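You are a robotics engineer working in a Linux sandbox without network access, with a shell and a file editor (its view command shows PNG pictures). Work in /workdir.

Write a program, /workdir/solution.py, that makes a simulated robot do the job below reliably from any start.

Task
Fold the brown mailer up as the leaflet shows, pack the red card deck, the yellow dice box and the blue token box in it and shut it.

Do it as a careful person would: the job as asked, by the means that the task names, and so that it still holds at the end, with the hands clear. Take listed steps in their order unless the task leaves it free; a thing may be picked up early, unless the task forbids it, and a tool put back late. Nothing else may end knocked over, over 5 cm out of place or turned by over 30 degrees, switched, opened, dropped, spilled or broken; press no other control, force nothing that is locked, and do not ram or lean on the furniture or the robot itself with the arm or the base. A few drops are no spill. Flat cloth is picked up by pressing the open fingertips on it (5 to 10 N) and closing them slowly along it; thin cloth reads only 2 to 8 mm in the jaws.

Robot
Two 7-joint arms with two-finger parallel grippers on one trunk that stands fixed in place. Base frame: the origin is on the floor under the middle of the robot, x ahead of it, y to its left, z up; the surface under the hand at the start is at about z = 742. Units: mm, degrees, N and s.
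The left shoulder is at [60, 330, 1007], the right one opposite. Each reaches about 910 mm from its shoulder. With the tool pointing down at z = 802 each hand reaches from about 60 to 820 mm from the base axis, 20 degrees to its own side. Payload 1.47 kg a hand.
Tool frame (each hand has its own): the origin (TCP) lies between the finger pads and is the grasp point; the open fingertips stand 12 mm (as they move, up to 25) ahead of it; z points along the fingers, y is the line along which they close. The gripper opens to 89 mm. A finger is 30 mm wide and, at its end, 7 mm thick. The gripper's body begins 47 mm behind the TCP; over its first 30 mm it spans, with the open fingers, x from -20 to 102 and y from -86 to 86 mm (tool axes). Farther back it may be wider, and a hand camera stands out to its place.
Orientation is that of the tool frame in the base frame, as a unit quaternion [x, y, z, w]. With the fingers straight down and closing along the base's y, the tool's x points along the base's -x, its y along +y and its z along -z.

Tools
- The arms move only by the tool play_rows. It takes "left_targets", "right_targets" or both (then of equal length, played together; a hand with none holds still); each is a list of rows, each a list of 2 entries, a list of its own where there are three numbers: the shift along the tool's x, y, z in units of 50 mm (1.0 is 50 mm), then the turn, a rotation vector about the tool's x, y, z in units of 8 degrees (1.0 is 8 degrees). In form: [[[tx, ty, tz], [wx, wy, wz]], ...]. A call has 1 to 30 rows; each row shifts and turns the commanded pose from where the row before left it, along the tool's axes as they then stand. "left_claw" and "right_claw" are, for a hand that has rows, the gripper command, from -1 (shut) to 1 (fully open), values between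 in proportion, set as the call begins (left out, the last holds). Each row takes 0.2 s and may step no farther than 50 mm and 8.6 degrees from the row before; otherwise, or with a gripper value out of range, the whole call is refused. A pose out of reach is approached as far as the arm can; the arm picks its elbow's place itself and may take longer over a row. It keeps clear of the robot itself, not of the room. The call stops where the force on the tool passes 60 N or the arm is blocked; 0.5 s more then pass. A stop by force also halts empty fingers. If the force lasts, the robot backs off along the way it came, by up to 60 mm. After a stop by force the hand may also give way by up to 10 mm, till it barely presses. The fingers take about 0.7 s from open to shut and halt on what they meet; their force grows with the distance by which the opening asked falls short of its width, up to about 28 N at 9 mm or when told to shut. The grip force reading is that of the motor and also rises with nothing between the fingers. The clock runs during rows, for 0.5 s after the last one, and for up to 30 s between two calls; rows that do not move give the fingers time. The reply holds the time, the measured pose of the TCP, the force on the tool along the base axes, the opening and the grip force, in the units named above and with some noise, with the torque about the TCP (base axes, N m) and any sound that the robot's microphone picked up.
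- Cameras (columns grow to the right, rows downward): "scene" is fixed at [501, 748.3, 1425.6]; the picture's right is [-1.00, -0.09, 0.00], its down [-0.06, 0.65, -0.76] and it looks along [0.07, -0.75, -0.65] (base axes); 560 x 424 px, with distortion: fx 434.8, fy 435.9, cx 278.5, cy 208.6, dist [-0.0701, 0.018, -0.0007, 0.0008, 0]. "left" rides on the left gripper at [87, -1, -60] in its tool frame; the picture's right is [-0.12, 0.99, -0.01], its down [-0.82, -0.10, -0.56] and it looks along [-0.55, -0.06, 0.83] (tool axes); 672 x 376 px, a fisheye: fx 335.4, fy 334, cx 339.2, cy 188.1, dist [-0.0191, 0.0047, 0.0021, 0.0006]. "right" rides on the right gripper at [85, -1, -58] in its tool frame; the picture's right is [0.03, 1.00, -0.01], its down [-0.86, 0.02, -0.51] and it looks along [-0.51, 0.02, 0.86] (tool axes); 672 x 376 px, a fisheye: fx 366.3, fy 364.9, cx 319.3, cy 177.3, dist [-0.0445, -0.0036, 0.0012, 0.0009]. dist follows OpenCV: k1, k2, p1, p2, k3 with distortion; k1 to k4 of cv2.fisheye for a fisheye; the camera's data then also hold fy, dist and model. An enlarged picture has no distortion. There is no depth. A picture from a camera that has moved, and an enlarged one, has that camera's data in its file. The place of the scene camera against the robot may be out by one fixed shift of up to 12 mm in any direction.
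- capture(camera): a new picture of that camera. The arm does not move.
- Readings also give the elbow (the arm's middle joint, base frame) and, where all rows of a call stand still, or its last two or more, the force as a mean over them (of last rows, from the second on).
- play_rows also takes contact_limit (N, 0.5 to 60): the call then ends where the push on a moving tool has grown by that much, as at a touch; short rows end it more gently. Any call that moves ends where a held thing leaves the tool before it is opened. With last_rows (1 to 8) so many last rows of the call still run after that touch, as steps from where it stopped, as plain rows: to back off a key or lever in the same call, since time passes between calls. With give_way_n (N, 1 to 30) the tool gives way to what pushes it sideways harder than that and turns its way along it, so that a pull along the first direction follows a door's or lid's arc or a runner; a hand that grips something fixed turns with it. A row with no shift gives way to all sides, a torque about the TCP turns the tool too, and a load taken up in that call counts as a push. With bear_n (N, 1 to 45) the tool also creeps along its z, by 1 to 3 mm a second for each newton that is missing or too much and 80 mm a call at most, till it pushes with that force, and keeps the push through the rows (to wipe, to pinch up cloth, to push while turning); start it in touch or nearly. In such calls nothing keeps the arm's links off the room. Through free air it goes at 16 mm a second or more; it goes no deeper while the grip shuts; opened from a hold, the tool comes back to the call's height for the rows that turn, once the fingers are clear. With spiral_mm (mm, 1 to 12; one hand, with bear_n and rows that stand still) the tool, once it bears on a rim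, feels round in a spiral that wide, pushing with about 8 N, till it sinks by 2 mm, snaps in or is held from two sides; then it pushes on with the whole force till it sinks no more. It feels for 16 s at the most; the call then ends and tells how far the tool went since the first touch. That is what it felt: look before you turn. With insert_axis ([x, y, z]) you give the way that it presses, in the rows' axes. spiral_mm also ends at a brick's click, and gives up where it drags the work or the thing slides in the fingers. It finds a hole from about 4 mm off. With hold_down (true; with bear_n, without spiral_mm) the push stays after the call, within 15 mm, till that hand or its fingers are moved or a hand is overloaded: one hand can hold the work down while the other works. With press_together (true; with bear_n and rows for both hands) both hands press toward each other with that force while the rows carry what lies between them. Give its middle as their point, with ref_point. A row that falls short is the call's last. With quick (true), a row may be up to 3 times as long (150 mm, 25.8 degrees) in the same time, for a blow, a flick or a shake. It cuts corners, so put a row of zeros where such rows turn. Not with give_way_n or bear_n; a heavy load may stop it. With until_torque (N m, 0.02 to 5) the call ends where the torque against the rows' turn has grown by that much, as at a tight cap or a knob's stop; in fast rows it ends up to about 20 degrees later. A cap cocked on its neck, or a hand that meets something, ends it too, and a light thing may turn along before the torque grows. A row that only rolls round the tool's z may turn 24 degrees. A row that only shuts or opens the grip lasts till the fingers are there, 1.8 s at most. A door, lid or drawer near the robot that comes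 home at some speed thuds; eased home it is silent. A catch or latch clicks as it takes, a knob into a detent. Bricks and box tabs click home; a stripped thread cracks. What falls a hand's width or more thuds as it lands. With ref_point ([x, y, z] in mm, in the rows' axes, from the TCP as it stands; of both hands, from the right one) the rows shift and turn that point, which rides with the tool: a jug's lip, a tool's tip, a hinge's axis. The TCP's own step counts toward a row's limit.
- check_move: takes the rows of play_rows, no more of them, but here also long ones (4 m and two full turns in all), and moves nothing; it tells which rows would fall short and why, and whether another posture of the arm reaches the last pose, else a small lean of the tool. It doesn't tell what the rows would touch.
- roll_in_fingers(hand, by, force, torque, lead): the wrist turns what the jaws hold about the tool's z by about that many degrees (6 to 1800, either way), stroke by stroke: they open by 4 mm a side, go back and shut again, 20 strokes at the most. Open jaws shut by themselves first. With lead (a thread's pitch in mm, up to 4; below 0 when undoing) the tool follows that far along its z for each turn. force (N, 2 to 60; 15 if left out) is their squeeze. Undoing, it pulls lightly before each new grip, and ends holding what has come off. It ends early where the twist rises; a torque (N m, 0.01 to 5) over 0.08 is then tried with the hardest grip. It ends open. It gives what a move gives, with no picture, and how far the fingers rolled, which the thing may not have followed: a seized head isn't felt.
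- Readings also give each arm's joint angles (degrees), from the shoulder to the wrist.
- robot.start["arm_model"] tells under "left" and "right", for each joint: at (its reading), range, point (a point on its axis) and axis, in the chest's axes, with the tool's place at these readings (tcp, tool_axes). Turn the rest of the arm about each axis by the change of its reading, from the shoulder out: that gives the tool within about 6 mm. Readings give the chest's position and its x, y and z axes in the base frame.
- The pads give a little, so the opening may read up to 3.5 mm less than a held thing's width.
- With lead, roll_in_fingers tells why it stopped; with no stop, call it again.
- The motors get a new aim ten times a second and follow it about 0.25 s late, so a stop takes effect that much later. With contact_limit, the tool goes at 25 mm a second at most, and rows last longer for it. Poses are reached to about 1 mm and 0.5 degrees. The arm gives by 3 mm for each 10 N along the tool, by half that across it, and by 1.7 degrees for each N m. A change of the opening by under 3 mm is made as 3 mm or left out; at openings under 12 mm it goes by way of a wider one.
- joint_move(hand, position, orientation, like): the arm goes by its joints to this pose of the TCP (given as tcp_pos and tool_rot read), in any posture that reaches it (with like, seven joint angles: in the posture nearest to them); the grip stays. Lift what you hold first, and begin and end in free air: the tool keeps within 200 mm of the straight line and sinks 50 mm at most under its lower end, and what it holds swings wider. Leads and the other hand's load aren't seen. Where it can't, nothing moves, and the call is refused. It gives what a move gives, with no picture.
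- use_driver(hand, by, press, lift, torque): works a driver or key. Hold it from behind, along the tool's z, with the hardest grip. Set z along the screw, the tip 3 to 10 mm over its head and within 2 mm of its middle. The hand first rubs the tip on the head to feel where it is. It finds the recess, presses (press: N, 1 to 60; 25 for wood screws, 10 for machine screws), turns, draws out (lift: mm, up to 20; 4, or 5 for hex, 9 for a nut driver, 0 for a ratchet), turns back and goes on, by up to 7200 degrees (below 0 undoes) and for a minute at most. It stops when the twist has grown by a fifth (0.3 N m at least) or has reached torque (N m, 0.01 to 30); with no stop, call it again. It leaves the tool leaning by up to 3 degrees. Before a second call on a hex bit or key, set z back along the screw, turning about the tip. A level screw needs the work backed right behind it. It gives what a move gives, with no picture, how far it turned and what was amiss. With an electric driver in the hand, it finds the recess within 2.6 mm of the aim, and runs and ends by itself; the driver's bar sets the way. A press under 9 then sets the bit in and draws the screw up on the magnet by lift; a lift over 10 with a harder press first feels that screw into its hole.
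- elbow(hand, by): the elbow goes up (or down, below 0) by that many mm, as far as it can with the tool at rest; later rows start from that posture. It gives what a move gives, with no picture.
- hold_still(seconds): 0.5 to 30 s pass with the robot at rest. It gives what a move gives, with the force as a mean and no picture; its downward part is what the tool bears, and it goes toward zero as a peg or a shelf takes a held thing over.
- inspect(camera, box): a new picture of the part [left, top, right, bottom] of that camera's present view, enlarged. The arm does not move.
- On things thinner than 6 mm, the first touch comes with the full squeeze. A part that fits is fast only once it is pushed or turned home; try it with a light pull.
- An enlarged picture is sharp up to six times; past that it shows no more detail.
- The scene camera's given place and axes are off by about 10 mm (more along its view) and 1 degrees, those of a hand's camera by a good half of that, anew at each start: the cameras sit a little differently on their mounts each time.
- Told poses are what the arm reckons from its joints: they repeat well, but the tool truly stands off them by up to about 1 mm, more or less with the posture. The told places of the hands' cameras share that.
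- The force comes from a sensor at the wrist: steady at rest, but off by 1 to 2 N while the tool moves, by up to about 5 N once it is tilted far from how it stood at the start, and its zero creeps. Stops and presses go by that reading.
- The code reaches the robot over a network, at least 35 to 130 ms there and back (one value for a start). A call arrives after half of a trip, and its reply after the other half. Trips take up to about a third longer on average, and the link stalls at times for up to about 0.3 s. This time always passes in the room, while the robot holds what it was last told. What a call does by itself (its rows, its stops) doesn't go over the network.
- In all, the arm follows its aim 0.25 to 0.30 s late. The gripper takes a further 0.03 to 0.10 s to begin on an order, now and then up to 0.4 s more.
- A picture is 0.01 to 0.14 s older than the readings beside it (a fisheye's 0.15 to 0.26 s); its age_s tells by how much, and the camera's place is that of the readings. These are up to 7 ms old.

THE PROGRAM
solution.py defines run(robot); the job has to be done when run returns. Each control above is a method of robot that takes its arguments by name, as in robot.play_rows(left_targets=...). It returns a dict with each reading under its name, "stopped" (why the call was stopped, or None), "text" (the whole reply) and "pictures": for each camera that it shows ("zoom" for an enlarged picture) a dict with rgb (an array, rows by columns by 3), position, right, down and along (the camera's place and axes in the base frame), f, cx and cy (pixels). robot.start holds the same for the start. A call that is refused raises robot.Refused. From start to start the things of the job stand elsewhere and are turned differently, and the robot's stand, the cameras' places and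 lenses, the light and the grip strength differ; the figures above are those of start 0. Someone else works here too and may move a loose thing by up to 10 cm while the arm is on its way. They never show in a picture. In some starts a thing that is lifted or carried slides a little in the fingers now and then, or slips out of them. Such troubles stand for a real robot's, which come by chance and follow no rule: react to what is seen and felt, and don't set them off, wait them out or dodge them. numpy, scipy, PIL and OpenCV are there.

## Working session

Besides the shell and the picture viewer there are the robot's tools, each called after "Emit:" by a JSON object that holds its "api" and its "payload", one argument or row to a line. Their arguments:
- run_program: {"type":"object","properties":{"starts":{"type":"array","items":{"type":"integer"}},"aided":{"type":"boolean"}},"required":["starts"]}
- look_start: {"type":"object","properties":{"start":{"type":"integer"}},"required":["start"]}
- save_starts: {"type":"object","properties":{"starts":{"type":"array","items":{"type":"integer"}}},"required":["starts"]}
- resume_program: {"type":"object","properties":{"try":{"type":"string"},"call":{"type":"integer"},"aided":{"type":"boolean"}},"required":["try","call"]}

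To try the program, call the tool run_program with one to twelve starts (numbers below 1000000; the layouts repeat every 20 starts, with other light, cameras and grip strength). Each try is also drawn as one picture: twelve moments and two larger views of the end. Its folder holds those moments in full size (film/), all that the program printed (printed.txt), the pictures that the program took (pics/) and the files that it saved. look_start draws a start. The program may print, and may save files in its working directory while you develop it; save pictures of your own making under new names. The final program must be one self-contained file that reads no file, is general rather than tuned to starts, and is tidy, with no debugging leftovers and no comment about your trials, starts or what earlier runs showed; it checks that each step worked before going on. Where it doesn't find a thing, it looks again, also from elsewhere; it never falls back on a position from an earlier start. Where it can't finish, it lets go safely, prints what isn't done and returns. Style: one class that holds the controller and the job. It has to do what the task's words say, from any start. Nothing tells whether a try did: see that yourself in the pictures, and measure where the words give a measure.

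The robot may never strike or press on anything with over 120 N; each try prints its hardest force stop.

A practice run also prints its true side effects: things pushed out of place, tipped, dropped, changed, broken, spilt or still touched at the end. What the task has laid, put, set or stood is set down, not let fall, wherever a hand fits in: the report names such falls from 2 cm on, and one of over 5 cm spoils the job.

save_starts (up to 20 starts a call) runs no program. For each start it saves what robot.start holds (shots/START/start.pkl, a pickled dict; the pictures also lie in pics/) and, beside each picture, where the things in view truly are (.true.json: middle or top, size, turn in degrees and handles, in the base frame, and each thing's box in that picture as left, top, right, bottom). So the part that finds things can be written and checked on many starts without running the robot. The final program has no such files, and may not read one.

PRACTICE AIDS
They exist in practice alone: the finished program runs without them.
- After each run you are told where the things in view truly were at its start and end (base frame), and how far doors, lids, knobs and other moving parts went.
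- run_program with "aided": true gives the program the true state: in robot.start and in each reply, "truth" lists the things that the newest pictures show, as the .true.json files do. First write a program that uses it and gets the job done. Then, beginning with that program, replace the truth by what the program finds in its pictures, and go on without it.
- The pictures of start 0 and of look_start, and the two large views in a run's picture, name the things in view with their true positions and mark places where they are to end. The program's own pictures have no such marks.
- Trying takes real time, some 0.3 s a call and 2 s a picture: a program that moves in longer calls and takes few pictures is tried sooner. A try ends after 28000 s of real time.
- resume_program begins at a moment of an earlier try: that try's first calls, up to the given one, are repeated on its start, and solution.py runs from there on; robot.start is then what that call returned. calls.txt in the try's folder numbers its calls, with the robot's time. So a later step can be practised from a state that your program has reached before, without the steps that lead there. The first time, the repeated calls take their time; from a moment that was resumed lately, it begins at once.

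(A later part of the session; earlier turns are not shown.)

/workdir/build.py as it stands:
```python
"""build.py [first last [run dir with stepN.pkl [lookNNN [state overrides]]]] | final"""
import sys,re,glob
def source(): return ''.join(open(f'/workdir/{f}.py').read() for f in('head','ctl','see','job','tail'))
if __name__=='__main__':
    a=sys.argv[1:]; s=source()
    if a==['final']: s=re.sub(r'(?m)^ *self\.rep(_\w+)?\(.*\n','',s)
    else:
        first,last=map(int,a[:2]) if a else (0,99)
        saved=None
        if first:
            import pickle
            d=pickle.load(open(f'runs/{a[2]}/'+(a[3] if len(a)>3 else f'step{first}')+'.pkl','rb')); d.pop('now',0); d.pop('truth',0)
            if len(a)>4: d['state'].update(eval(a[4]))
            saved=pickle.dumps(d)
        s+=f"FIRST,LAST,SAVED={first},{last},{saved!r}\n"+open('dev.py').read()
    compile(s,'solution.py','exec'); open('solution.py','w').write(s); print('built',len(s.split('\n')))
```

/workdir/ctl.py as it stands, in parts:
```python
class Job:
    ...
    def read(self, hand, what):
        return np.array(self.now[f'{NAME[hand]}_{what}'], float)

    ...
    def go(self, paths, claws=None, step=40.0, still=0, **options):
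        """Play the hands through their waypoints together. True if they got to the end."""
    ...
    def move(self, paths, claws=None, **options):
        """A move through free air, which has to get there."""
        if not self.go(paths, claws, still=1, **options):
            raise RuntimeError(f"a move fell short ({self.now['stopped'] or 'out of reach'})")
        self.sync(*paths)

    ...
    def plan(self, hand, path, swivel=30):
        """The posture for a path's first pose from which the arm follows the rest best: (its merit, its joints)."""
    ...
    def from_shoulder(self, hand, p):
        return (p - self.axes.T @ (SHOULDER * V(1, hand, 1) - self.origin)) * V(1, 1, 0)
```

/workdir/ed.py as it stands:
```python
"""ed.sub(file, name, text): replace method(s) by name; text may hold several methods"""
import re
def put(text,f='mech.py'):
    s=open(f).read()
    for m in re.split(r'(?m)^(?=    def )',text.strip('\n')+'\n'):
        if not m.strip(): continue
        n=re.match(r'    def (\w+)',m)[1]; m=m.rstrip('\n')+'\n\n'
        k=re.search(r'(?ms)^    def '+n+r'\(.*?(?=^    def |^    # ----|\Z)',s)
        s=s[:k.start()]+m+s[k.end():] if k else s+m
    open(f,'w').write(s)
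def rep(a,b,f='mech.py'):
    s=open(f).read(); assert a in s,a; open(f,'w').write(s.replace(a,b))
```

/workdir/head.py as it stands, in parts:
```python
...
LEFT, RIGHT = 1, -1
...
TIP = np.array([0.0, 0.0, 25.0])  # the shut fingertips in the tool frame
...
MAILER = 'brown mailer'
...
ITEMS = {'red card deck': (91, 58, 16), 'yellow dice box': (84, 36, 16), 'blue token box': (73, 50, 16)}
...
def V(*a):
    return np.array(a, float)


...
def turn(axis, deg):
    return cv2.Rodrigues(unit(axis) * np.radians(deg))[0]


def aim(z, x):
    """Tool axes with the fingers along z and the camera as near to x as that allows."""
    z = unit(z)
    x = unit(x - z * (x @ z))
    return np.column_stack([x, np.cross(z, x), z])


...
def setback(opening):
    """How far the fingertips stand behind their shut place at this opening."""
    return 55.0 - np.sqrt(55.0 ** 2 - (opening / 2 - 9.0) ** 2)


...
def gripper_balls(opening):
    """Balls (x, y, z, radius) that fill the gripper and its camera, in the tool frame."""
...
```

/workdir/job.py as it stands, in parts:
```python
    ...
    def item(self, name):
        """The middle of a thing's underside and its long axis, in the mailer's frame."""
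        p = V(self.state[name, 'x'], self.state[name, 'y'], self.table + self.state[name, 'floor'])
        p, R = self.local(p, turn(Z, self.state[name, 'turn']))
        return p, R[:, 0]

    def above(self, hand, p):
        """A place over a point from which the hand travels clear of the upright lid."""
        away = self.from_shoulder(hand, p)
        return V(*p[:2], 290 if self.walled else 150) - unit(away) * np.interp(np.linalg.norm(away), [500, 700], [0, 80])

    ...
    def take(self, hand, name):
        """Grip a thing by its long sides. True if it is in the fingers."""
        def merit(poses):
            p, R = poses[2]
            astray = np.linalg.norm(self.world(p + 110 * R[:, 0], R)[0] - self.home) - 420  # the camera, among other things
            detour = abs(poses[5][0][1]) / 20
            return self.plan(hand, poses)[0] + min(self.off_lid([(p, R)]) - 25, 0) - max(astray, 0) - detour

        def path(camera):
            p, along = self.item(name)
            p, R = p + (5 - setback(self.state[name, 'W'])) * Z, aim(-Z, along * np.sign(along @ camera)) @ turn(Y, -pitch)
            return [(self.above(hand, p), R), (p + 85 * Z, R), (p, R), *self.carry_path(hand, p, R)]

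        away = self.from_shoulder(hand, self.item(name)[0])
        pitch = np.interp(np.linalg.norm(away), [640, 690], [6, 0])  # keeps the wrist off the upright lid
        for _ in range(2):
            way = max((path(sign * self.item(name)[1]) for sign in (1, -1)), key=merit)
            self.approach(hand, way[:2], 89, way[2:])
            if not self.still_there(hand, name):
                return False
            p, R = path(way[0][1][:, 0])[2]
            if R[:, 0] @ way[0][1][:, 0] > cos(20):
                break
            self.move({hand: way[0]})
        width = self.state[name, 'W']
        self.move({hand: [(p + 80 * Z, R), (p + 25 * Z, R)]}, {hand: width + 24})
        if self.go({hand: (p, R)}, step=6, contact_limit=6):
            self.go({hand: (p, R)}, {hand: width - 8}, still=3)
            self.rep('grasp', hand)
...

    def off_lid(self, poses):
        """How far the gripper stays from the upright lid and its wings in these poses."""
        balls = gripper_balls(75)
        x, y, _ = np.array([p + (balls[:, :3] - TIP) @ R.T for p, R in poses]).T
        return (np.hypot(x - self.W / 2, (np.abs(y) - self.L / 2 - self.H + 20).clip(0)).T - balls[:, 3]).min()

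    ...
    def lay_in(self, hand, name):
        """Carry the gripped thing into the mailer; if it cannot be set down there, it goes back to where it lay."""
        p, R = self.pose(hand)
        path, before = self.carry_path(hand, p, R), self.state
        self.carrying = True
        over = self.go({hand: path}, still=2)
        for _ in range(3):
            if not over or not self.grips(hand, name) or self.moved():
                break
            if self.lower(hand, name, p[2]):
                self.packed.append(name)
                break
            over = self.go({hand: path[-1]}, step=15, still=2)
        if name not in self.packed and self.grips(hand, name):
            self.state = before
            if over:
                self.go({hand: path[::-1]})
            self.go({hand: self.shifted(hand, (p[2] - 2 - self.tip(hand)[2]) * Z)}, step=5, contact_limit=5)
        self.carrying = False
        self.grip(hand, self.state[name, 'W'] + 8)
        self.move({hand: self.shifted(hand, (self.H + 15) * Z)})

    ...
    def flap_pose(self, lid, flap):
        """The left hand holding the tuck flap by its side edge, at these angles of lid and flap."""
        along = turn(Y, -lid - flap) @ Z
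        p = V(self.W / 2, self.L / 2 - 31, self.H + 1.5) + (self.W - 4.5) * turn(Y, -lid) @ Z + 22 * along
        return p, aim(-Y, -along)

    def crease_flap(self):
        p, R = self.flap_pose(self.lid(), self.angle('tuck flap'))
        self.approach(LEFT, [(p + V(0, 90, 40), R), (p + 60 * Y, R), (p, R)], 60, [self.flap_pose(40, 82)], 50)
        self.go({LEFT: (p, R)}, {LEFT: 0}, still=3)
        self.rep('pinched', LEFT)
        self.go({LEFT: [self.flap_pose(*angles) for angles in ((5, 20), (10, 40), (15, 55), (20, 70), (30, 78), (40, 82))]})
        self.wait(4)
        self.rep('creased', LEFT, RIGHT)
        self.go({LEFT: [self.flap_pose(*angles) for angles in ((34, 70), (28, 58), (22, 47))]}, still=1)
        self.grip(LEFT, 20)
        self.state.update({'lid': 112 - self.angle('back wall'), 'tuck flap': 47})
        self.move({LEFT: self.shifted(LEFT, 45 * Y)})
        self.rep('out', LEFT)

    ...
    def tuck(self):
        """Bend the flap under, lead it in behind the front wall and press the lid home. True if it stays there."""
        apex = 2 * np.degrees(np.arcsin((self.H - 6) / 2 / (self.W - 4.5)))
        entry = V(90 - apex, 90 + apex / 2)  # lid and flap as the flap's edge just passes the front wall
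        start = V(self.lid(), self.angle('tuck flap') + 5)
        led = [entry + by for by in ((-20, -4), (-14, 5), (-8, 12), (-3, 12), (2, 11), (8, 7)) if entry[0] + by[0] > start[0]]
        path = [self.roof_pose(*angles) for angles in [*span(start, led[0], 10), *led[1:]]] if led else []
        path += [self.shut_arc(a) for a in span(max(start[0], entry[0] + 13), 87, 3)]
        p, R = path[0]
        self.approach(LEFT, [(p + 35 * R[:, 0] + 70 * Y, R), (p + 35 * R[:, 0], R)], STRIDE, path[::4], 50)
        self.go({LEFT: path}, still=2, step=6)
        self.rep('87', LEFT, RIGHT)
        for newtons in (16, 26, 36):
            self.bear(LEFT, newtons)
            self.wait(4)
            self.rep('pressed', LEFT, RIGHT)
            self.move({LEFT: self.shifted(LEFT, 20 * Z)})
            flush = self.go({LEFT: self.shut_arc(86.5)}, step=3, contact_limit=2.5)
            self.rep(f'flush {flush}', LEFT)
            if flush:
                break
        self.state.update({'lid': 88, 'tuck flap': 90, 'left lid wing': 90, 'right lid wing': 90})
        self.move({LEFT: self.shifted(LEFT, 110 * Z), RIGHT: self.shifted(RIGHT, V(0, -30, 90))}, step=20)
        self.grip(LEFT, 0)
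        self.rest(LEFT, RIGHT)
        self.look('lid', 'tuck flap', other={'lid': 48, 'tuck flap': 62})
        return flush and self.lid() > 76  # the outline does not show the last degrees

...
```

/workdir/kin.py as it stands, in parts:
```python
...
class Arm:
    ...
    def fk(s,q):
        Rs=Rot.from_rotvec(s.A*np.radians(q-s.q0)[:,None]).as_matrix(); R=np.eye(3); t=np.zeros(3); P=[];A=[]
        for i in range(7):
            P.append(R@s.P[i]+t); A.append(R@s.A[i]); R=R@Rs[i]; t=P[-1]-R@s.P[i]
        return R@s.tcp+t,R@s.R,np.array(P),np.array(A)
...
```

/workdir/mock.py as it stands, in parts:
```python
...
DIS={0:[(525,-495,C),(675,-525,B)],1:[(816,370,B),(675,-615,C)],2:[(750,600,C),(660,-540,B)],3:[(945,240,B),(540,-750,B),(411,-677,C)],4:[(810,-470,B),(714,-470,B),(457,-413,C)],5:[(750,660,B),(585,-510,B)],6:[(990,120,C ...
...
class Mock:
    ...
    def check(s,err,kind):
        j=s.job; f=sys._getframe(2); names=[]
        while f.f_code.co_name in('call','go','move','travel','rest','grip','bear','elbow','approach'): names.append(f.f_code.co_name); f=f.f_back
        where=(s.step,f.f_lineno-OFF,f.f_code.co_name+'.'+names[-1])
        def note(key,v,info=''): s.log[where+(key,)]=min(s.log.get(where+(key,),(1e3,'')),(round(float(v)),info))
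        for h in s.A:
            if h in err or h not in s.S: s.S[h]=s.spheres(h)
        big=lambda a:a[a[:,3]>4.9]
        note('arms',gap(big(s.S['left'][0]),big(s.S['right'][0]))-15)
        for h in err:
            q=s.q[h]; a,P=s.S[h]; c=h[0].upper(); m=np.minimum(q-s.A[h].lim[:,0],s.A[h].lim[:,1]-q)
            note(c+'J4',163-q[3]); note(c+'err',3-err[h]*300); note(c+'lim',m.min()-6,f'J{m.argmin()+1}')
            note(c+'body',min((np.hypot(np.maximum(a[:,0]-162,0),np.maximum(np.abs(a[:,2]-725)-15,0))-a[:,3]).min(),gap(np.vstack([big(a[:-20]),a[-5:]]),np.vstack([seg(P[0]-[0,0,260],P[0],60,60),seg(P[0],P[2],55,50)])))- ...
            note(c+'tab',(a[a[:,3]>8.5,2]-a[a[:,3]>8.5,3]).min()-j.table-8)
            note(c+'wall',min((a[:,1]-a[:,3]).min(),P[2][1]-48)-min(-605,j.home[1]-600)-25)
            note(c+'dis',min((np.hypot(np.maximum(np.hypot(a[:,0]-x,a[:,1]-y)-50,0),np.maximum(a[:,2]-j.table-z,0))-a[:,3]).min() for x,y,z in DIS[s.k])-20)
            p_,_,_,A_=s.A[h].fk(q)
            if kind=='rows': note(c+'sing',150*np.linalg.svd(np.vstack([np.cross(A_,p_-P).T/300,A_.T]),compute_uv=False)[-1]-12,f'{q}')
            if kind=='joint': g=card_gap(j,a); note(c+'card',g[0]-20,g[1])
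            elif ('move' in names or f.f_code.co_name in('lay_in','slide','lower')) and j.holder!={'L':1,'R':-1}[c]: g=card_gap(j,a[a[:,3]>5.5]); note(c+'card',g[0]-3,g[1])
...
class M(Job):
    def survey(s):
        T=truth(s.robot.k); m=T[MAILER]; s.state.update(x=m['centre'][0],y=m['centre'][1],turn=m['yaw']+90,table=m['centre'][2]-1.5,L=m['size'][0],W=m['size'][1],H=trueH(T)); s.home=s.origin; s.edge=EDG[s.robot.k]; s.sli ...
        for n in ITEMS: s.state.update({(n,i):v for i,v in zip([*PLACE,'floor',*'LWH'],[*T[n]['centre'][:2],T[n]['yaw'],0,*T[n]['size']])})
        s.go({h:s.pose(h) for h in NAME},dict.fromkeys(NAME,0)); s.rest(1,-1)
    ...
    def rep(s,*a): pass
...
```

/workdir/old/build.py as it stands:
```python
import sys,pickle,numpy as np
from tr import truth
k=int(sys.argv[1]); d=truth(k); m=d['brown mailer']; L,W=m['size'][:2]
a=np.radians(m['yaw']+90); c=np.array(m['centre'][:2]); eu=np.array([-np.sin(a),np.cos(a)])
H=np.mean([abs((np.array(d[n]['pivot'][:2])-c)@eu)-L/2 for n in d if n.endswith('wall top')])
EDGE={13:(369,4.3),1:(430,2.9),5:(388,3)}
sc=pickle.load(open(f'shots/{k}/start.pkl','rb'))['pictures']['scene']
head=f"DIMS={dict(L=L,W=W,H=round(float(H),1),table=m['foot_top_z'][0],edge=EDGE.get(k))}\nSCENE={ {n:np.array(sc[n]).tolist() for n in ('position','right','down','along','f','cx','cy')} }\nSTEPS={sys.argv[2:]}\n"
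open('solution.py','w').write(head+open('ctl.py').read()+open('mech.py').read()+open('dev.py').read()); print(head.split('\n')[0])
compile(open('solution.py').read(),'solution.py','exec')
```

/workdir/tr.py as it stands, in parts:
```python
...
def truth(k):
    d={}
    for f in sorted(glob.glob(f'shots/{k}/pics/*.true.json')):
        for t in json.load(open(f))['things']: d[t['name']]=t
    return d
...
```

View /workdir/runs/058_start19/film.png

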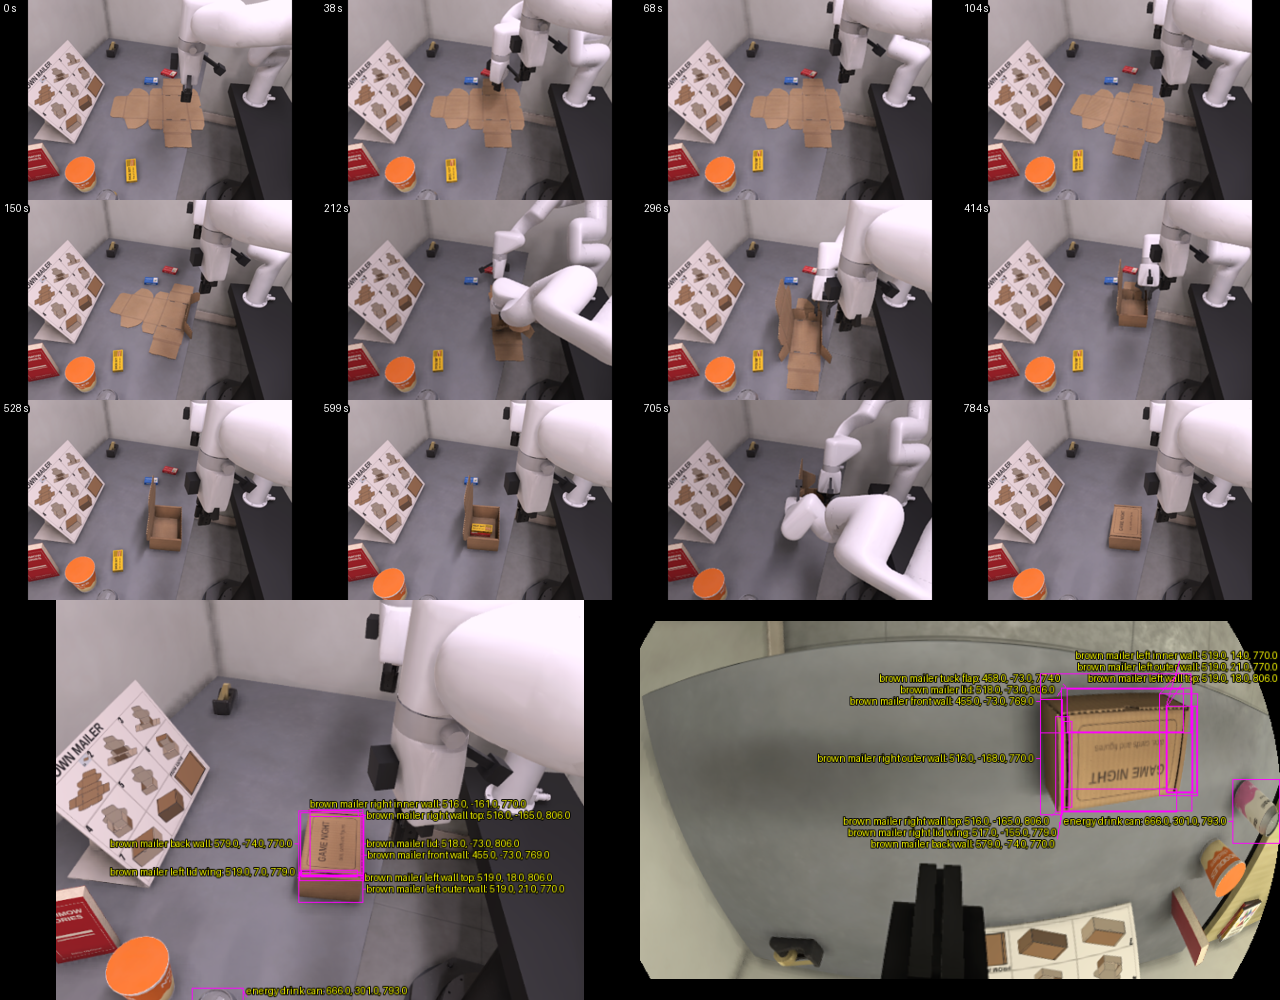

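```bash
cd /workdir && cat > e65.py <<'EOF'
import ed,re
f='job.py'
ed.rep("def off_lid(","def crowding(",f)
ed.put('''
    def crowding(self, poses):
        """How much the gripper, in these poses, crowds the upright lid or strays out to where other things stand."""
        balls = gripper_balls(75)
        points = np.array([p + (balls[:, :3] - TIP) @ R.T for p, R in poses])
        x, y = points[..., 0] - self.W / 2, np.abs(points[..., 1]) - self.L / 2 - self.H + 20
        astray = np.linalg.norm((points @ self.axes.T + self.origin - self.home)[..., :2], axis=2) + balls[:, 3]
        return max(25 - (np.hypot(x, y.clip(0)) - balls[:, 3]).min(), 0) + max(astray.max() - 430, 0) / 4

    def carry_path(self, hand, p, R):
        """From a grasp low over the table round the lid's wing and over the side wall: (its cost, its poses)."""
        def poses(points):
            return [(V(x, hand * (self.L / 2 + y), z), turn(Z, -hand * spin * f) @ R) for x, y, z, f in points]

        low, high, out = p[2] + 28, p[2] + self.H + 10, hand * p[1] - self.L / 2
        spin = np.degrees(np.arctan2(-hand * R[1, 0], -R[0, 0]))
        spin = (spin + 110) % 360 - 110  # the camera swings to the front, mostly by way of the inner side
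        found = []
        for wide in range(100, 221, 20):
            for x, y, early in ((p[0], max(wide, out), 0), (min(p[0], self.W / 2 + 50), wide, 0.6), (min(p[0], self.W / 2 + 110), wide, 0.85)):
                way = V((p[0], out, low, 0), (x, y, low, early), (-25, wide, low, max(early, 0.6)), (-25, 90, low, 0.85),
                        (-25, 45, high, 0.92), (-20, -self.L / 2, high, 1), (0, -self.L / 2, high, 1))
                found.append((self.crowding(poses(np.vstack(np.linspace(way[:3], way[1:4], 9)))) + wide / 20, poses(way)))
        return min(found, key=lambda option: option[0])
''',f)
s=open(f).read()
a=s.index("        def merit(poses):"); b=s.index("        away = self.from_shoulder(hand, self.item(name)[0])")
s=s[:a]+'''        def grasp(camera):
            p, along = self.item(name)
            return p + (5 - setback(self.state[name, 'W'])) * Z, aim(-Z, along * np.sign(along @ camera)) @ turn(Y, -pitch)

        def route(p, R):
            cost, carry = self.carry_path(hand, p, R)
            poses = [(self.above(hand, p), R), (p + 85 * Z, R), (p, R), *carry]
            return self.plan(hand, poses)[0] - cost, poses

'''+s[b:]
open(f,'w').write(s)
ed.rep("way = max((path(sign * self.item(name)[1]) for sign in (1, -1)), key=merit)","way = max((route(*grasp(sign * self.item(name)[1])) for sign in (1, -1)), key=lambda option: option[0])[1]",f)
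ed.rep("p, R = path(way[0][1][:, 0])[2]","p, R = grasp(way[0][1][:, 0])",f)
ed.rep("path, before = self.carry_path(hand, p, R), self.state","path, before = self.carry_path(hand, p, R)[1], self.state",f)
ed.rep("            p_,_,_,A_=s.A[h].fk(q)\n","""            lo=a[a[:,2]-a[:,3]<j.table+150]
            if len(lo): note('stray',np.max([r-np.hypot(lo[:,0]-x,lo[:,1]-y)-lo[:,3] for x,y,r in j.discs],0).min())
            p_,_,_,A_=s.A[h].fk(q)
""",'mock.py')
ed.rep("s.slid=[]\n","s.slid=[]; s.discs=[(*s.home[:2],450)]+[(*T[n]['centre'][:2],135) for n in ITEMS]\n",'mock.py')
EOF
python3 e65.py && OMP_NUM_THREADS=1 timeout 570 python3 mock.py "range(20)" 13 | grep -v "front_wall.*tab\|ear\..*card\|sing"; python3 - <<'EOF'
from mock import *
for k in range(20):
    T=truth(k); h=V(*T[MAILER]['centre'][:2])
    print(k,[(round(np.linalg.norm(h-d[:2])),round(min(np.linalg.norm(V(*T[n]['centre'][:2])-d[:2]) for n in ITEMS))) for d in DIS[k]],end=' ')
EOF
```

```text
187 slide.move stray -18  n=1 [19]
190 slide.go Rcard -3 right lid wing r12 n=1 [17]
190 slide.go stray -40  n=3 [19, 6, 17]
193 slide.move stray -40  n=2 [19, 6]
352 front_wall.approach LJ4 -1  n=1 [13]
384 start_back_wall.move Ldis -5  n=1 [19]
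384 start_back_wall.move stray -39  n=4 [6, 13, 0, 19]
386 start_back_wall.move stray -26  n=2 [6, 13]
392 start_back_wall.go stray -2  n=1 [6]
441 ear.approach Rwall -15  n=2 [2, 14]
441 ear.approach stray -46  n=3 [17, 6, 13]
442 ear.go stray -82  n=3 [17, 19, 6]
446 ear.go stray -71  n=2 [17, 19]
447 ear.move Rwall -24  n=2 [2, 14]
447 ear.move stray -67  n=3 [17, 19, 6]
476 raise_side.move stray -80  n=3 [17, 19, 6]
478 raise_side.move stray -57  n=2 [17, 19]
481 raise_side.go stray -23  n=2 [17, 19]
527 straddle.approach stray -48  n=2 [17, 19]
529 straddle.go stray -18  n=2 [17, 19]
532 straddle.go arms -1  n=1 [11]
625 take.approach stray -26  n=2 [6, 3]
633 take.move stray -18  n=3 [6, 19, 3]
634 take.go stray -18  n=3 [6, 19, 3]
684 lower.go Lcard -3 front wall r18 n=1 [8]
684 lower.go Rcard -1 front wall r18 n=1 [19]
693 lay_in.go stray -7  n=3 [17, 19, 6]
766 crease_flap.approach Ldis -19  n=1 [7]
766 crease_flap.approach stray -6  n=1 [10]
769 crease_flap.go stray -115  n=14 [19, 3, 6, 2, 5, 15]
772 crease_flap.go stray -115  n=9 [19, 6, 3, 2, 15, 5]
775 crease_flap.move stray -129  n=8 [19, 6, 3, 15, 16, 1]
803 tuck.approach stray -129  n=11 [6, 19, 3, 15, 16, 1]
804 tuck.go Llim -5 J7 n=2 [15, 6]
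804 tuck.go stray -133  n=9 [19, 6, 3, 15, 16, 5]
810 tuck.move stray -110  n=4 [19, 6, 3, 15]
811 tuck.go stray -133  n=9 [19, 6, 3, 15, 16, 2]
816 tuck.move stray -110  n=4 [19, 6, 3, 15]
0 [(499, 191), (558, 238)] 1 [(540, 197), (548, 183)] 2 [(569, 256), (611, 187)] 3 [(559, 222), (592, 278), (538, 203)] 4 [(654, 253), (627, 222), (572, 189)] 5 [(573, 283), (632, 272)] 6 [(613, 228), (571, 231)] 7 [(518, 207)] 8 [(631, 294), (625, 297), (564, 199)] 9 [(532, 237), (560, 249)] 10 [(770, 447)] 11 [(553, 219), (568, 202), (583, 205), (586, 251)] 12 [(618, 220), (558, 199)] 13 [(677, 333)] 14 [(578, 241), (703, 281)] 15 [(657, 234)] 16 [(595, 232), (619, 234)] 17 [(567, 200)] 18 [(631, 223)] 19 [(571, 169), (545, 184)] 
```

Emit:
{"api": "run_program", "payload": {
  "starts": [16,11,14],
  "aided": true
}}

```text
start 16: the program ran to its end; ended at 148 s after 98 calls; force stops 0; side effects: none; picture: runs/060_start16/film.png
truly, at the start (base frame, mm): brown mailer middle [499.0, -126.0, 736.0], turned -89.0 degrees; red card deck middle [664.0, 124.0, 743.0], turned 80.0 degrees; brown mailer inside top [503.0, -126.0, 738.0], turned -89.0 degrees; yellow dice box middle [532.0, -520.0, 743.0], turned -47.0 degrees; blue token box middle [397.0, -498.0, 743.0], turned 50.0 degrees; brown mailer left outer wall middle [496.0, 10.0, 736.0], turned to -0.0 degrees (shut 90.0, open 0.0); brown mailer left wall top middle [496.0, 51.0, 736.0], turned to 0.0 degrees (shut 90.0, open 0.0); brown mailer left front ear middle [402.0, -6.0, 736.0], turned to -0.0 degrees (shut 90.0, open 0.0); brown mailer left inner wall middle [495.0, 91.0, 736.0], turned to 0.0 degrees (shut 90.0, open 0.0); brown mailer left back ear middle [592.0, -3.0,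 736.0], turned to 0.0 degrees (shut 90.0, open 0.0); brown mailer front wall middle [403.0, -128.0, 736.0], turned to -0.0 degrees (shut 90.0, open 0.0); brown mailer back wall middle [596.0, -124.0, 736.0], turned to -0.0 degrees (shut 90.0, open 0.0); brown mailer left lid wing middle [688.0, -7.0, 736.0], turned to 0.0 degrees (shut 90.0, open 0.0); brown mailer right front ear middle [406.0, -249.0, 736.0], turned to -0.0 degrees (shut 90.0, open 0.0); brown mailer right inner wall middle [503.0, -343.0, 736.0], turned to 0.0 degrees (shut 90.0, open 0.0); brown mailer right wall top middle [502.0, -303.0, 736.0], turned to 0.0 degrees (shut 90.0, open 0.0)
truly, at the end (base frame, mm): brown mailer middle [454.0, -123.0, 736.0], turned -102.0 degrees; red card deck middle [688.0, 137.0, 743.0], turned 75.0 degrees; brown mailer inside top [458.0, -124.0, 738.0], turned -102.0 degrees; yellow dice box middle [620.0, -478.0, 743.0], turned -47.0 degrees; blue token box middle [397.0, -498.0, 743.0], turned 50.0 degrees; brown mailer left front ear middle [404.0, 4.0, 774.0], turned to -43.5 degrees (shut 90.0, open 0.0); brown mailer right front ear middle [359.0, -220.0, 774.0], turned to -43.5 degrees (shut 90.0, open 0.0); brown mailer right inner wall middle [411.0, -336.0, 737.0], turned to 0.0 degrees (shut 90.0, open 0.0); brown mailer right wall top middle [419.0, -296.0, 737.0], turned to 0.0 degrees (shut 90.0, open 0.0); brown mailer right outer wall middle [427.0, -256.0, 737.0], turned to 0.0 degrees (shut 90.0, open 0.0); brown mailer left inner wall middle [498.0, 90.0, 737.0], turned to 0.0 degrees (shut 90.0, open 0.0); brown mailer left wall top middle [490.0, 50.0, 737.0], turned to 0.0 degrees (shut 90.0, open 0.0); brown mailer left outer wall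 middle [481.0, 10.0, 736.0], turned to -0.0 degrees (shut 90.0, open 0.0); brown mailer front wall middle [399.0, -112.0, 774.0], turned to 94.5 degrees (shut 90.0, open 0.0); brown mailer right back ear middle [523.0, -261.0, 737.0], turned to 0.0 degrees (shut 90.0, open 0.0); brown mailer left back ear middle [571.0, -23.0, 737.0], turned to 0.0 degrees (shut 90.0, open 0.0)
truly, parts that move: brown mailer left outer wall turns from 90 (shut) to 0 (open) degrees: -0 at the start, -0 to -0 on the way, -0 at the end; brown mailer left wall top turns from 90 (shut) to 0 (open) degrees: 0 at the start, 0 to 0 on the way, 0 at the end; brown mailer left front ear turns from 90 (shut) to 0 (open) degrees: -0 at the start, -78.9 to -0 on the way, -43.5 at the end; brown mailer left inner wall turns from 90 (shut) to 0 (open) degrees: 0 at the start, 0 to 0 on the way, 0 at the end; brown mailer left back ear turns from 90 (shut) to 0 (open) degrees: 0 at the start, 0 to 0 on the way, 0 at the end; brown mailer front wall turns from 90 (shut) to 0 (open) degrees: -0 at the start, -0 to 162 on the way, 94.5 at the end; brown mailer back wall turns from 90 (shut) to 0 (open) degrees: -0 at the start, -0 to -0 on the way, 0 at the end; brown mailer left lid wing turns from 90 (shut) to 0 (open) degrees: 0 at the start, 0 to 0 on the way, 0 at the end
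cpu 9

start 11: the program ran to its end; ended at 134 s after 84 calls; force stops 0; side effects: none; picture: runs/060_start11/film.png
truly, at the start (base frame, mm): brown mailer middle [588.0, -18.0, 738.0], turned -118.0 degrees; red card deck middle [704.0, 298.0, 744.0], turned 112.0 degrees; brown mailer inside top [591.0, -20.0, 739.0], turned -118.0 degrees; yellow dice box middle [849.0, -301.0, 744.0], turned 179.0 degrees; blue token box middle [671.0, -403.0, 745.0], turned 51.0 degrees; brown mailer left front ear middle [565.0, 125.0, 738.0], turned to -0.0 degrees (shut 90.0, open 0.0); brown mailer front wall middle [509.0, 24.0, 738.0], turned to 0.0 degrees (shut 90.0, open 0.0); brown mailer right inner wall middle [490.0, -201.0, 738.0], turned to 0.0 degrees (shut 90.0, open 0.0); brown mailer right wall top middle [508.0, -167.0, 738.0], turned to 0.0 degrees (shut 90.0, open 0.0); brown mailer left outer wall middle [649.0, 97.0, 738.0], turned to -0.0 degrees (shut 90.0, open 0.0); brown mailer right outer wall middle [527.0, -133.0, 738.0], turned to -0.0 degrees (shut 90.0, open 0.0); brown mailer right front ear middle [456.0, -78.0, 738.0], turned to -0.0 degrees (shut 90.0, open 0.0); brown mailer left wall top middle [668.0, 131.0, 738.0], turned to 0.0 degrees (shut 90.0, open 0.0); brown mailer left inner wall middle [686.0, 165.0, 738.0], turned to 0.0 degrees (shut 90.0, open 0.0); brown mailer right back ear middle [612.0, -161.0, 738.0], turned to 0.0 degrees (shut 90.0, open 0.0); brown mailer left back ear middle [720.0, 42.0, 738.0], turned to 0.0 degrees (shut 90.0, open 0.0)
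truly, at the end (base frame, mm): brown mailer middle [536.0, -18.0, 738.0], turned -93.0 degrees; red card deck middle [704.0, 298.0, 744.0], turned 112.0 degrees; brown mailer inside top [539.0, -18.0, 739.0], turned -93.0 degrees; yellow dice box middle [764.0, -286.0, 744.0], turned 179.0 degrees; blue token box middle [671.0, -403.0, 745.0], turned 51.0 degrees; brown mailer left front ear middle [474.0, 94.0, 773.0], turned to -43.4 degrees (shut 90.0, open 0.0); brown mailer right front ear middle [462.0, -122.0, 773.0], turned to -43.4 degrees (shut 90.0, open 0.0); brown mailer right inner wall middle [524.0, -225.0, 738.0], turned to 0.0 degrees (shut 90.0, open 0.0); brown mailer right wall top middle [526.0, -187.0, 738.0], turned to 0.0 degrees (shut 90.0, open 0.0); brown mailer left inner wall middle [548.0, 189.0, 738.0], turned to 0.0 degrees (shut 90.0, open 0.0); brown mailer left wall top middle [545.0, 151.0, 738.0], turned to 0.0 degrees (shut 90.0, open 0.0); brown mailer right outer wall middle [528.0, -148.0, 738.0], turned to 0.0 degrees (shut 90.0, open 0.0); brown mailer left outer wall middle [543.0, 112.0, 738.0], turned to -0.0 degrees (shut 90.0, open 0.0); brown mailer front wall middle [484.0, -15.0, 773.0], turned to 94.3 degrees (shut 90.0, open 0.0); brown mailer right back ear middle [617.0, -138.0, 738.0], turned to 0.0 degrees (shut 90.0, open 0.0); brown mailer left back ear middle [630.0, 92.0, 738.0], turned to 0.0 degrees (shut 90.0, open 0.0)
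truly, parts that move: brown mailer left front ear turns from 90 (shut) to 0 (open) degrees: -0 at the start, -78.9 to -0 on the way, -43.4 at the end; brown mailer front wall turns from 90 (shut) to 0 (open) degrees: 0 at the start, 0 to 161.7 on the way, 94.3 at the end; brown mailer right inner wall turns from 90 (shut) to 0 (open) degrees: 0 at the start, 0 to 0 on the way, 0 at the end; brown mailer right wall top turns from 90 (shut) to 0 (open) degrees: 0 at the start, 0 to 0 on the way, 0 at the end; brown mailer left outer wall turns from 90 (shut) to 0 (open) degrees: -0 at the start, -0 to -0 on the way, -0 at the end; brown mailer right outer wall turns from 90 (shut) to 0 (open) degrees: -0 at the start, -0 to -0 on the way, 0 at the end; brown mailer right front ear turns from 90 (shut) to 0 (open) degrees: -0 at the start, -78.9 to -0 on the way, -43.4 at the end; brown mailer left wall top turns from 90 (shut) to 0 (open) degrees: 0 at the start, 0 to 0 on the way, 0 at the end
cpu 8

start 14: the program ran to its end; ended at 117 s after 70 calls; force stops 0; side effects: none; picture: runs/060_start14/film.png
truly, at the start (base frame, mm): brown mailer middle [512.0, 91.0, 736.0], turned -64.0 degrees; red card deck middle [676.0, 393.0, 743.0], turned -78.0 degrees; brown mailer inside top [516.0, 93.0, 738.0], turned -64.0 degrees; yellow dice box middle [473.0, -287.0, 742.0], turned 3.0 degrees; blue token box middle [684.0, -297.0, 743.0], turned -49.0 degrees; brown mailer right front ear middle [485.0, -54.0, 736.0], turned to -0.0 degrees (shut 90.0, open 0.0); brown mailer right wall top middle [589.0, -65.0, 736.0], turned to 0.0 degrees (shut 90.0, open 0.0); brown mailer right outer wall middle [572.0, -29.0, 736.0], turned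 to -0.0 degrees (shut 90.0, open 0.0); brown mailer right inner wall middle [607.0, -100.0, 736.0], turned to 0.0 degrees (shut 90.0, open 0.0); brown mailer front wall middle [432.0, 51.0, 736.0], turned to -0.0 degrees (shut 90.0, open 0.0); brown mailer left outer wall middle [453.0, 211.0, 736.0], turned to -0.0 degrees (shut 90.0, open 0.0); brown mailer left wall top middle [436.0, 247.0, 736.0], turned to 0.0 degrees (shut 90.0, open 0.0); brown mailer left front ear middle [380.0, 158.0, 736.0], turned to -0.0 degrees (shut 90.0, open 0.0); brown mailer left inner wall middle [418.0, 282.0, 736.0], turned to 0.0 degrees (shut 90.0, open 0.0); brown mailer left back ear middle [540.0, 237.0, 736.0], turned to 0.0 degrees (shut 90.0, open 0.0); brown mailer right back ear middle [645.0, 24.0, 736.0], turned to 0.0 degrees (shut 90.0, open 0.0)
truly, at the end (base frame, mm): brown mailer middle [461.0, 91.0, 736.0], turned -89.0 degrees; red card deck middle [676.0, 393.0, 743.0], turned -78.0 degrees; brown mailer inside top [464.0, 91.0, 738.0], turned -89.0 degrees; yellow dice box middle [473.0, -287.0, 742.0], turned 3.0 degrees; blue token box middle [684.0, -297.0, 743.0], turned -49.0 degrees; brown mailer right front ear middle [394.0, -22.0, 772.0], turned to -43.5 degrees (shut 90.0, open 0.0); brown mailer left front ear middle [391.0, 202.0, 772.0], turned to -43.5 degrees (shut 90.0, open 0.0); brown mailer left inner wall middle [458.0, 304.0, 736.0], turned to -0.0 degrees (shut 90.0, open 0.0); brown mailer right inner wall middle [463.0, -122.0, 736.0], turned to 0.0 degrees (shut 90.0, open 0.0); brown mailer left wall top middle [459.0, 265.0, 736.0], turned to 0.0 degrees (shut 90.0, open 0.0); brown mailer right wall top middle [463.0, -83.0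, 736.0], turned to 0.0 degrees (shut 90.0, open 0.0); brown mailer left outer wall middle [459.0, 225.0, 736.0], turned to 0.0 degrees (shut 90.0, open 0.0); brown mailer right outer wall middle [462.0, -43.0, 736.0], turned to -0.0 degrees (shut 90.0, open 0.0); brown mailer front wall middle [409.0, 90.0, 772.0], turned to 94.4 degrees (shut 90.0, open 0.0); brown mailer left back ear middle [548.0, 210.0, 736.0], turned to 0.0 degrees (shut 90.0, open 0.0); brown mailer right back ear middle [551.0, -26.0, 736.0], turned to 0.0 degrees (shut 90.0, open 0.0)
truly, parts that move: brown mailer right front ear turns from 90 (shut) to 0 (open) degrees: -0 at the start, -78.9 to -0 on the way, -43.5 at the end; brown mailer right wall top turns from 90 (shut) to 0 (open) degrees: 0 at the start, 0 to 0 on the way, 0 at the end; brown mailer right outer wall turns from 90 (shut) to 0 (open) degrees: -0 at the start, -0 to -0 on the way, -0 at the end; brown mailer right inner wall turns from 90 (shut) to 0 (open) degrees: 0 at the start, 0 to 0 on the way, 0 at the end; brown mailer front wall turns from 90 (shut) to 0 (open) degrees: -0 at the start, -0 to 161.9 on the way, 94.4 at the end; brown mailer left outer wall turns from 90 (shut) to 0 (open) degrees: -0 at the start, -0 to -0 on the way, 0 at the end; brown mailer left wall top turns from 90 (shut) to 0 (open) degrees: 0 at the start, 0 to 0 on the way, 0 at the end; brown mailer left front ear turns from 90 (shut) to 0 (open) degrees: -0 at the start, -78.9 to -0 on the way, -43.5 at the end
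cpu 6
```

```bash
cd /workdir && ls shots | tr '\n' ' '; for k in 16 11 14; do echo "# $k"; ./lg 060_start$k 1 2 | grep "landed\|dragged\|stopped" | sed 's/ o0//g; s/^\[[0-9]* [0-9]*s\] //' | cut -c1-150 | head -8; done
```

```text
0 1 10 11 12 13 14 15 16 17 18 19 2 3 4 5 6 7 8 9 # 16
dragged l:[52.3 149.2 -0.6] f[1.5 1.3 3.9] r:[-17. -175.4 -0.6] f[2.1 -0.3 4.2] M=[-47. 3. 2.] -12 t0
# 11
dragged l:[-63.1 143.6 -0.5] f[3.1 0.4 5.1] r:[-35.6 -194.9 -0.4] f[-2. 0.7 3.8] M=[-48.5 -28.2 1.5] 26 t0
# 14
dragged l:[-31.8 197. -0.8] f[-1.9 -0.3 3.7] r:[-69. -146.9 0.1] f[0.3 -0.6 4. ] M=[-49.8 27.4 1.1] -27 t0
```

```bash
cd /workdir && cat > e66.py <<'EOF'
import ed
f='job.py'
ed.rep("self.go({LEFT: [self.flap_pose(*angles) for angles in ((5, 20),","self.move({LEFT: [self.flap_pose(*angles) for angles in ((5, 20),",f)
ed.rep("self.go({LEFT: path}, still=2, step=6)","self.move({LEFT: path}, step=6)",f)
EOF
python3 e66.py && python3 build.py
```

```text
built 1589
```

Emit:
{"api": "run_program", "payload": {
  "starts": [14,16,19,20,21,23,24,25,26,27],
  "aided": true
}}

```text
start 14: the program ran to its end; ended at 810 s after 547 calls; force stops 0; side effects: none; picture: runs/061_start14/film.png
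truly, at the start (base frame, mm): brown mailer middle [512.0, 91.0, 736.0], turned -64.0 degrees; red card deck middle [676.0, 393.0, 743.0], turned -78.0 degrees; brown mailer inside top [516.0, 93.0, 738.0], turned -64.0 degrees; yellow dice box middle [473.0, -287.0, 742.0], turned 3.0 degrees; blue token box middle [684.0, -297.0, 743.0], turned -49.0 degrees; brown mailer right front ear middle [485.0, -54.0, 736.0], turned to -0.0 degrees (shut 90.0, open 0.0); brown mailer right wall top middle [589.0, -65.0, 736.0], turned to 0.0 degrees (shut 90.0, open 0.0); brown mailer right outer wall middle [572.0, -29.0, 736.0], turned to -0.0 degrees (shut 90.0, open 0.0); brown mailer right inner wall middle [607.0, -100.0, 736.0], turned to 0.0 degrees (shut 90.0, open 0.0); brown mailer front wall middle [432.0, 51.0, 736.0], turned to -0.0 degrees (shut 90.0, open 0.0); brown mailer left outer wall middle [453.0, 211.0, 736.0], turned to -0.0 degrees (shut 90.0, open 0.0); brown mailer left wall top middle [436.0, 247.0, 736.0], turned to 0.0 degrees (shut 90.0, open 0.0); brown mailer left front ear middle [380.0, 158.0, 736.0], turned to -0.0 degrees (shut 90.0, open 0.0); brown mailer left inner wall middle [418.0, 282.0, 736.0], turned to 0.0 degrees (shut 90.0, open 0.0); brown mailer left back ear middle [540.0, 237.0, 736.0], turned to 0.0 degrees (shut 90.0, open 0.0); brown mailer right back ear middle [645.0, 24.0, 736.0], turned to 0.0 degrees (shut 90.0, open 0.0)
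truly, at the end (base frame, mm): brown mailer left wall top middle [484.0, 188.0, 809.0], turned to 88.1 degrees (shut 90.0, open 0.0); brown mailer right wall top middle [490.0, -1.0, 809.0], turned to 84.0 degrees (shut 90.0, open 0.0); brown mailer left lid wing middle [484.0, 178.0, 783.0], turned to 94.1 degrees (shut 90.0, open 0.0); brown mailer left outer wall middle [484.0, 192.0, 773.0], turned to 89.6 degrees (shut 90.0, open 0.0); brown mailer right lid wing middle [490.0, 10.0, 783.0], turned to 94.6 degrees (shut 90.0, open 0.0); brown mailer left inner wall middle [484.0, 184.0, 773.0], turned to 91.4 degrees (shut 90.0, open 0.0); brown mailer right outer wall middle [490.0, -4.0, 773.0], turned to 89.7 degrees (shut 90.0, open 0.0); brown mailer right inner wall middle [490.0, 3.0, 774.0], turned to 95.4 degrees (shut 90.0, open 0.0); brown mailer lid middle [487.0, 94.0, 810.0], turned to 88.1 degrees (shut 90.0, open 0.0); brown mailer tuck flap middle [435.0, 92.0, 778.0], turned to 91.5 degrees (shut 90.0, open 0.0); brown mailer front wall middle [432.0, 92.0, 772.0], turned to 89.2 degrees (shut 90.0, open 0.0); brown mailer back wall middle [540.0, 96.0, 773.0], turned to 91.0 degrees (shut 90.0, open 0.0)
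truly, parts that move: brown mailer right front ear turns from 90 (shut) to 0 (open) degrees: -0 at the start, -78.9 to 156.5 on the way, 89.5 at the end; brown mailer right wall top turns from 90 (shut) to 0 (open) degrees: 0 at the start, -0.2 to 98.3 on the way, 84 at the end; brown mailer right outer wall turns from 90 (shut) to 0 (open) degrees: -0 at the start, -0 to 90.4 on the way, 89.7 at the end; brown mailer right inner wall turns from 90 (shut) to 0 (open) degrees: 0 at the start, 0 to 111.1 on the way, 95.4 at the end; brown mailer front wall turns from 90 (shut) to 0 (open) degrees: -0 at the start, -0 to 161.9 on the way, 89.2 at the end; brown mailer left outer wall turns from 90 (shut) to 0 (open) degrees: -0 at the start, -0.1 to 90.4 on the way, 89.6 at the end; brown mailer left wall top turns from 90 (shut) to 0 (open) degrees: 0 at the start, 0 to 98 on the way, 88.1 at the end; brown mailer left front ear turns from 90 (shut) to 0 (open) degrees: -0 at the start, -78.9 to 156.7 on the way, 89.5 at the end
cpu 29

start 16: the program ran to its end; ended at 827 s after 559 calls; force stops 0; side effects: none; picture: runs/061_start16/film.png
truly, at the start (base frame, mm): brown mailer middle [499.0, -126.0, 736.0], turned -89.0 degrees; red card deck middle [664.0, 124.0, 743.0], turned 80.0 degrees; brown mailer inside top [503.0, -126.0, 738.0], turned -89.0 degrees; yellow dice box middle [532.0, -520.0, 743.0], turned -47.0 degrees; blue token box middle [397.0, -498.0, 743.0], turned 50.0 degrees; brown mailer left outer wall middle [496.0, 10.0, 736.0], turned to -0.0 degrees (shut 90.0, open 0.0); brown mailer left wall top middle [496.0, 51.0, 736.0], turned to 0.0 degrees (shut 90.0, open 0.0); brown mailer left front ear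 middle [402.0, -6.0, 736.0], turned to -0.0 degrees (shut 90.0, open 0.0); brown mailer left inner wall middle [495.0, 91.0, 736.0], turned to 0.0 degrees (shut 90.0, open 0.0); brown mailer left back ear middle [592.0, -3.0, 736.0], turned to 0.0 degrees (shut 90.0, open 0.0); brown mailer front wall middle [403.0, -128.0, 736.0], turned to -0.0 degrees (shut 90.0, open 0.0); brown mailer back wall middle [596.0, -124.0, 736.0], turned to -0.0 degrees (shut 90.0, open 0.0); brown mailer left lid wing middle [688.0, -7.0, 736.0], turned to 0.0 degrees (shut 90.0, open 0.0); brown mailer right front ear middle [406.0, -249.0, 736.0], turned to -0.0 degrees (shut 90.0, open 0.0); brown mailer right inner wall middle [503.0, -343.0, 736.0], turned to 0.0 degrees (shut 90.0, open 0.0); brown mailer right wall top middle [502.0, -303.0, 736.0], turned to 0.0 degrees (shut 90.0, open 0.0)
truly, at the end (base frame, mm): brown mailer left wall top middle [490.0, 26.0, 812.0], turned to 84.2 degrees (shut 90.0, open 0.0); brown mailer right wall top middle [490.0, -165.0, 811.0], turned to 89.2 degrees (shut 90.0, open 0.0); brown mailer left lid wing middle [490.0, 16.0, 784.0], turned to 93.7 degrees (shut 90.0, open 0.0); brown mailer right lid wing middle [491.0, -155.0, 784.0], turned to 94.0 degrees (shut 90.0, open 0.0); brown mailer left outer wall middle [490.0, 29.0, 774.0], turned to 89.7 degrees (shut 90.0, open 0.0); brown mailer right outer wall middle [490.0, -168.0, 774.0], turned to 89.6 degrees (shut 90.0, open 0.0); brown mailer left inner wall middle [490.0, 22.0, 775.0], turned to 95.3 degrees (shut 90.0, open 0.0); brown mailer right inner wall middle [490.0, -161.0, 775.0], turned to 90.3 degrees (shut 90.0, open 0.0); brown mailer lid middle [490.0,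 -70.0, 812.0], turned to 88.7 degrees (shut 90.0, open 0.0); brown mailer tuck flap middle [434.0, -70.0, 778.0], turned to 90.9 degrees (shut 90.0, open 0.0); brown mailer front wall middle [431.0, -70.0, 774.0], turned to 89.2 degrees (shut 90.0, open 0.0); brown mailer back wall middle [549.0, -69.0, 774.0], turned to 91.0 degrees (shut 90.0, open 0.0)
truly, parts that move: brown mailer left outer wall turns from 90 (shut) to 0 (open) degrees: -0 at the start, -0.2 to 90.4 on the way, 89.7 at the end; brown mailer left wall top turns from 90 (shut) to 0 (open) degrees: 0 at the start, 0 to 98.3 on the way, 84.2 at the end; brown mailer left front ear turns from 90 (shut) to 0 (open) degrees: -0 at the start, -78.9 to 154 on the way, 89.5 at the end; brown mailer left inner wall turns from 90 (shut) to 0 (open) degrees: 0 at the start, 0 to 110.1 on the way, 95.3 at the end; brown mailer left back ear turns from 90 (shut) to 0 (open) degrees: 0 at the start, -78.2 to 146.8 on the way, 89.5 at the end; brown mailer front wall turns from 90 (shut) to 0 (open) degrees: -0 at the start, -0 to 161.9 on the way, 89.2 at the end; brown mailer back wall turns from 90 (shut) to 0 (open) degrees: -0 at the start, -0 to 162.5 on the way, 91 at the end; brown mailer left lid wing turns from 90 (shut) to 0 (open) degrees: 0 at the start, -5.1 to 161.3 on the way, 93.7 at the end
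cpu 31

start 19: the program ran to its end; ended at 855 s after 563 calls; force stops 1, the hardest at 60 N; side effects: none; picture: runs/061_start19/film.png
truly, at the start (base frame, mm): brown mailer middle [480.0, -239.0, 733.0], turned -85.0 degrees; red card deck middle [524.0, -528.0, 739.0], turned 156.0 degrees; brown mailer inside top [484.0, -238.0, 735.0], turned -85.0 degrees; yellow dice box middle [637.0, 132.0, 739.0], turned -77.0 degrees; blue token box middle [623.0, -437.0, 740.0], turned -178.0 degrees; brown mailer left inner wall middle [462.0, -30.0, 733.0], turned to 0.0 degrees (shut 90.0, open 0.0); brown mailer left wall top middle [465.0, -69.0, 733.0], turned to 0.0 degrees (shut 90.0, open 0.0); brown mailer left outer wall middle [469.0, -108.0, 733.0], turned to 0.0 degrees (shut 90.0, open 0.0); brown mailer right inner wall middle [497.0, -447.0, 733.0], turned to 0.0 degrees (shut 90.0, open 0.0); brown mailer right wall top middle [494.0, -409.0, 733.0], turned to 0.0 degrees (shut 90.0, open 0.0); brown mailer right front ear middle [393.0, -365.0, 733.0], turned to -0.0 degrees (shut 90.0, open 0.0); brown mailer right outer wall middle [490.0, -369.0, 733.0], turned to 0.0 degrees (shut 90.0, open 0.0); brown mailer left back ear middle [566.0, -112.0, 733.0], turned to 0.0 degrees (shut 90.0, open 0.0); brown mailer left front ear middle [373.0, -129.0, 733.0], turned to -0.0 degrees (shut 90.0, open 0.0); brown mailer right back ear middle [586.0, -349.0, 733.0], turned to 0.0 degrees (shut 90.0, open 0.0); brown mailer left lid wing middle [664.0, -113.0, 733.0], turned to 0.0 degrees (shut 90.0, open 0.0)
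truly, at the end (base frame, mm): brown mailer left wall top middle [517.0, 22.0, 806.0], turned to 85.7 degrees (shut 90.0, open 0.0); brown mailer right wall top middle [517.0, -161.0, 806.0], turned to 87.6 degrees (shut 90.0, open 0.0); brown mailer right lid wing middle [517.0, -152.0, 779.0], turned to 92.4 degrees (shut 90.0, open 0.0); brown mailer left lid wing middle [518.0, 11.0, 779.0], turned to 94.7 degrees (shut 90.0, open 0.0); brown mailer right outer wall middle [517.0, -165.0, 770.0], turned to 89.6 degrees (shut 90.0, open 0.0); brown mailer left outer wall middle [517.0, 25.0, 770.0], turned to 89.6 degrees (shut 90.0, open 0.0); brown mailer left inner wall middle [517.0, 18.0, 770.0], turned to 93.8 degrees (shut 90.0, open 0.0); brown mailer right inner wall middle [517.0, -157.0, 770.0], turned to 91.8 degrees (shut 90.0, open 0.0); brown mailer lid middle [517.0, -70.0, 806.0], turned to 88.5 degrees (shut 90.0, open 0.0); brown mailer tuck flap middle [458.0, -70.0, 774.0], turned to 91.2 degrees (shut 90.0, open 0.0); brown mailer front wall middle [455.0, -70.0, 769.0], turned to 89.3 degrees (shut 90.0, open 0.0); brown mailer back wall middle [578.0, -70.0, 770.0], turned to 91.0 degrees (shut 90.0, open 0.0); energy drink can middle [673.0, 286.0, 793.0], turned 165.0 degrees
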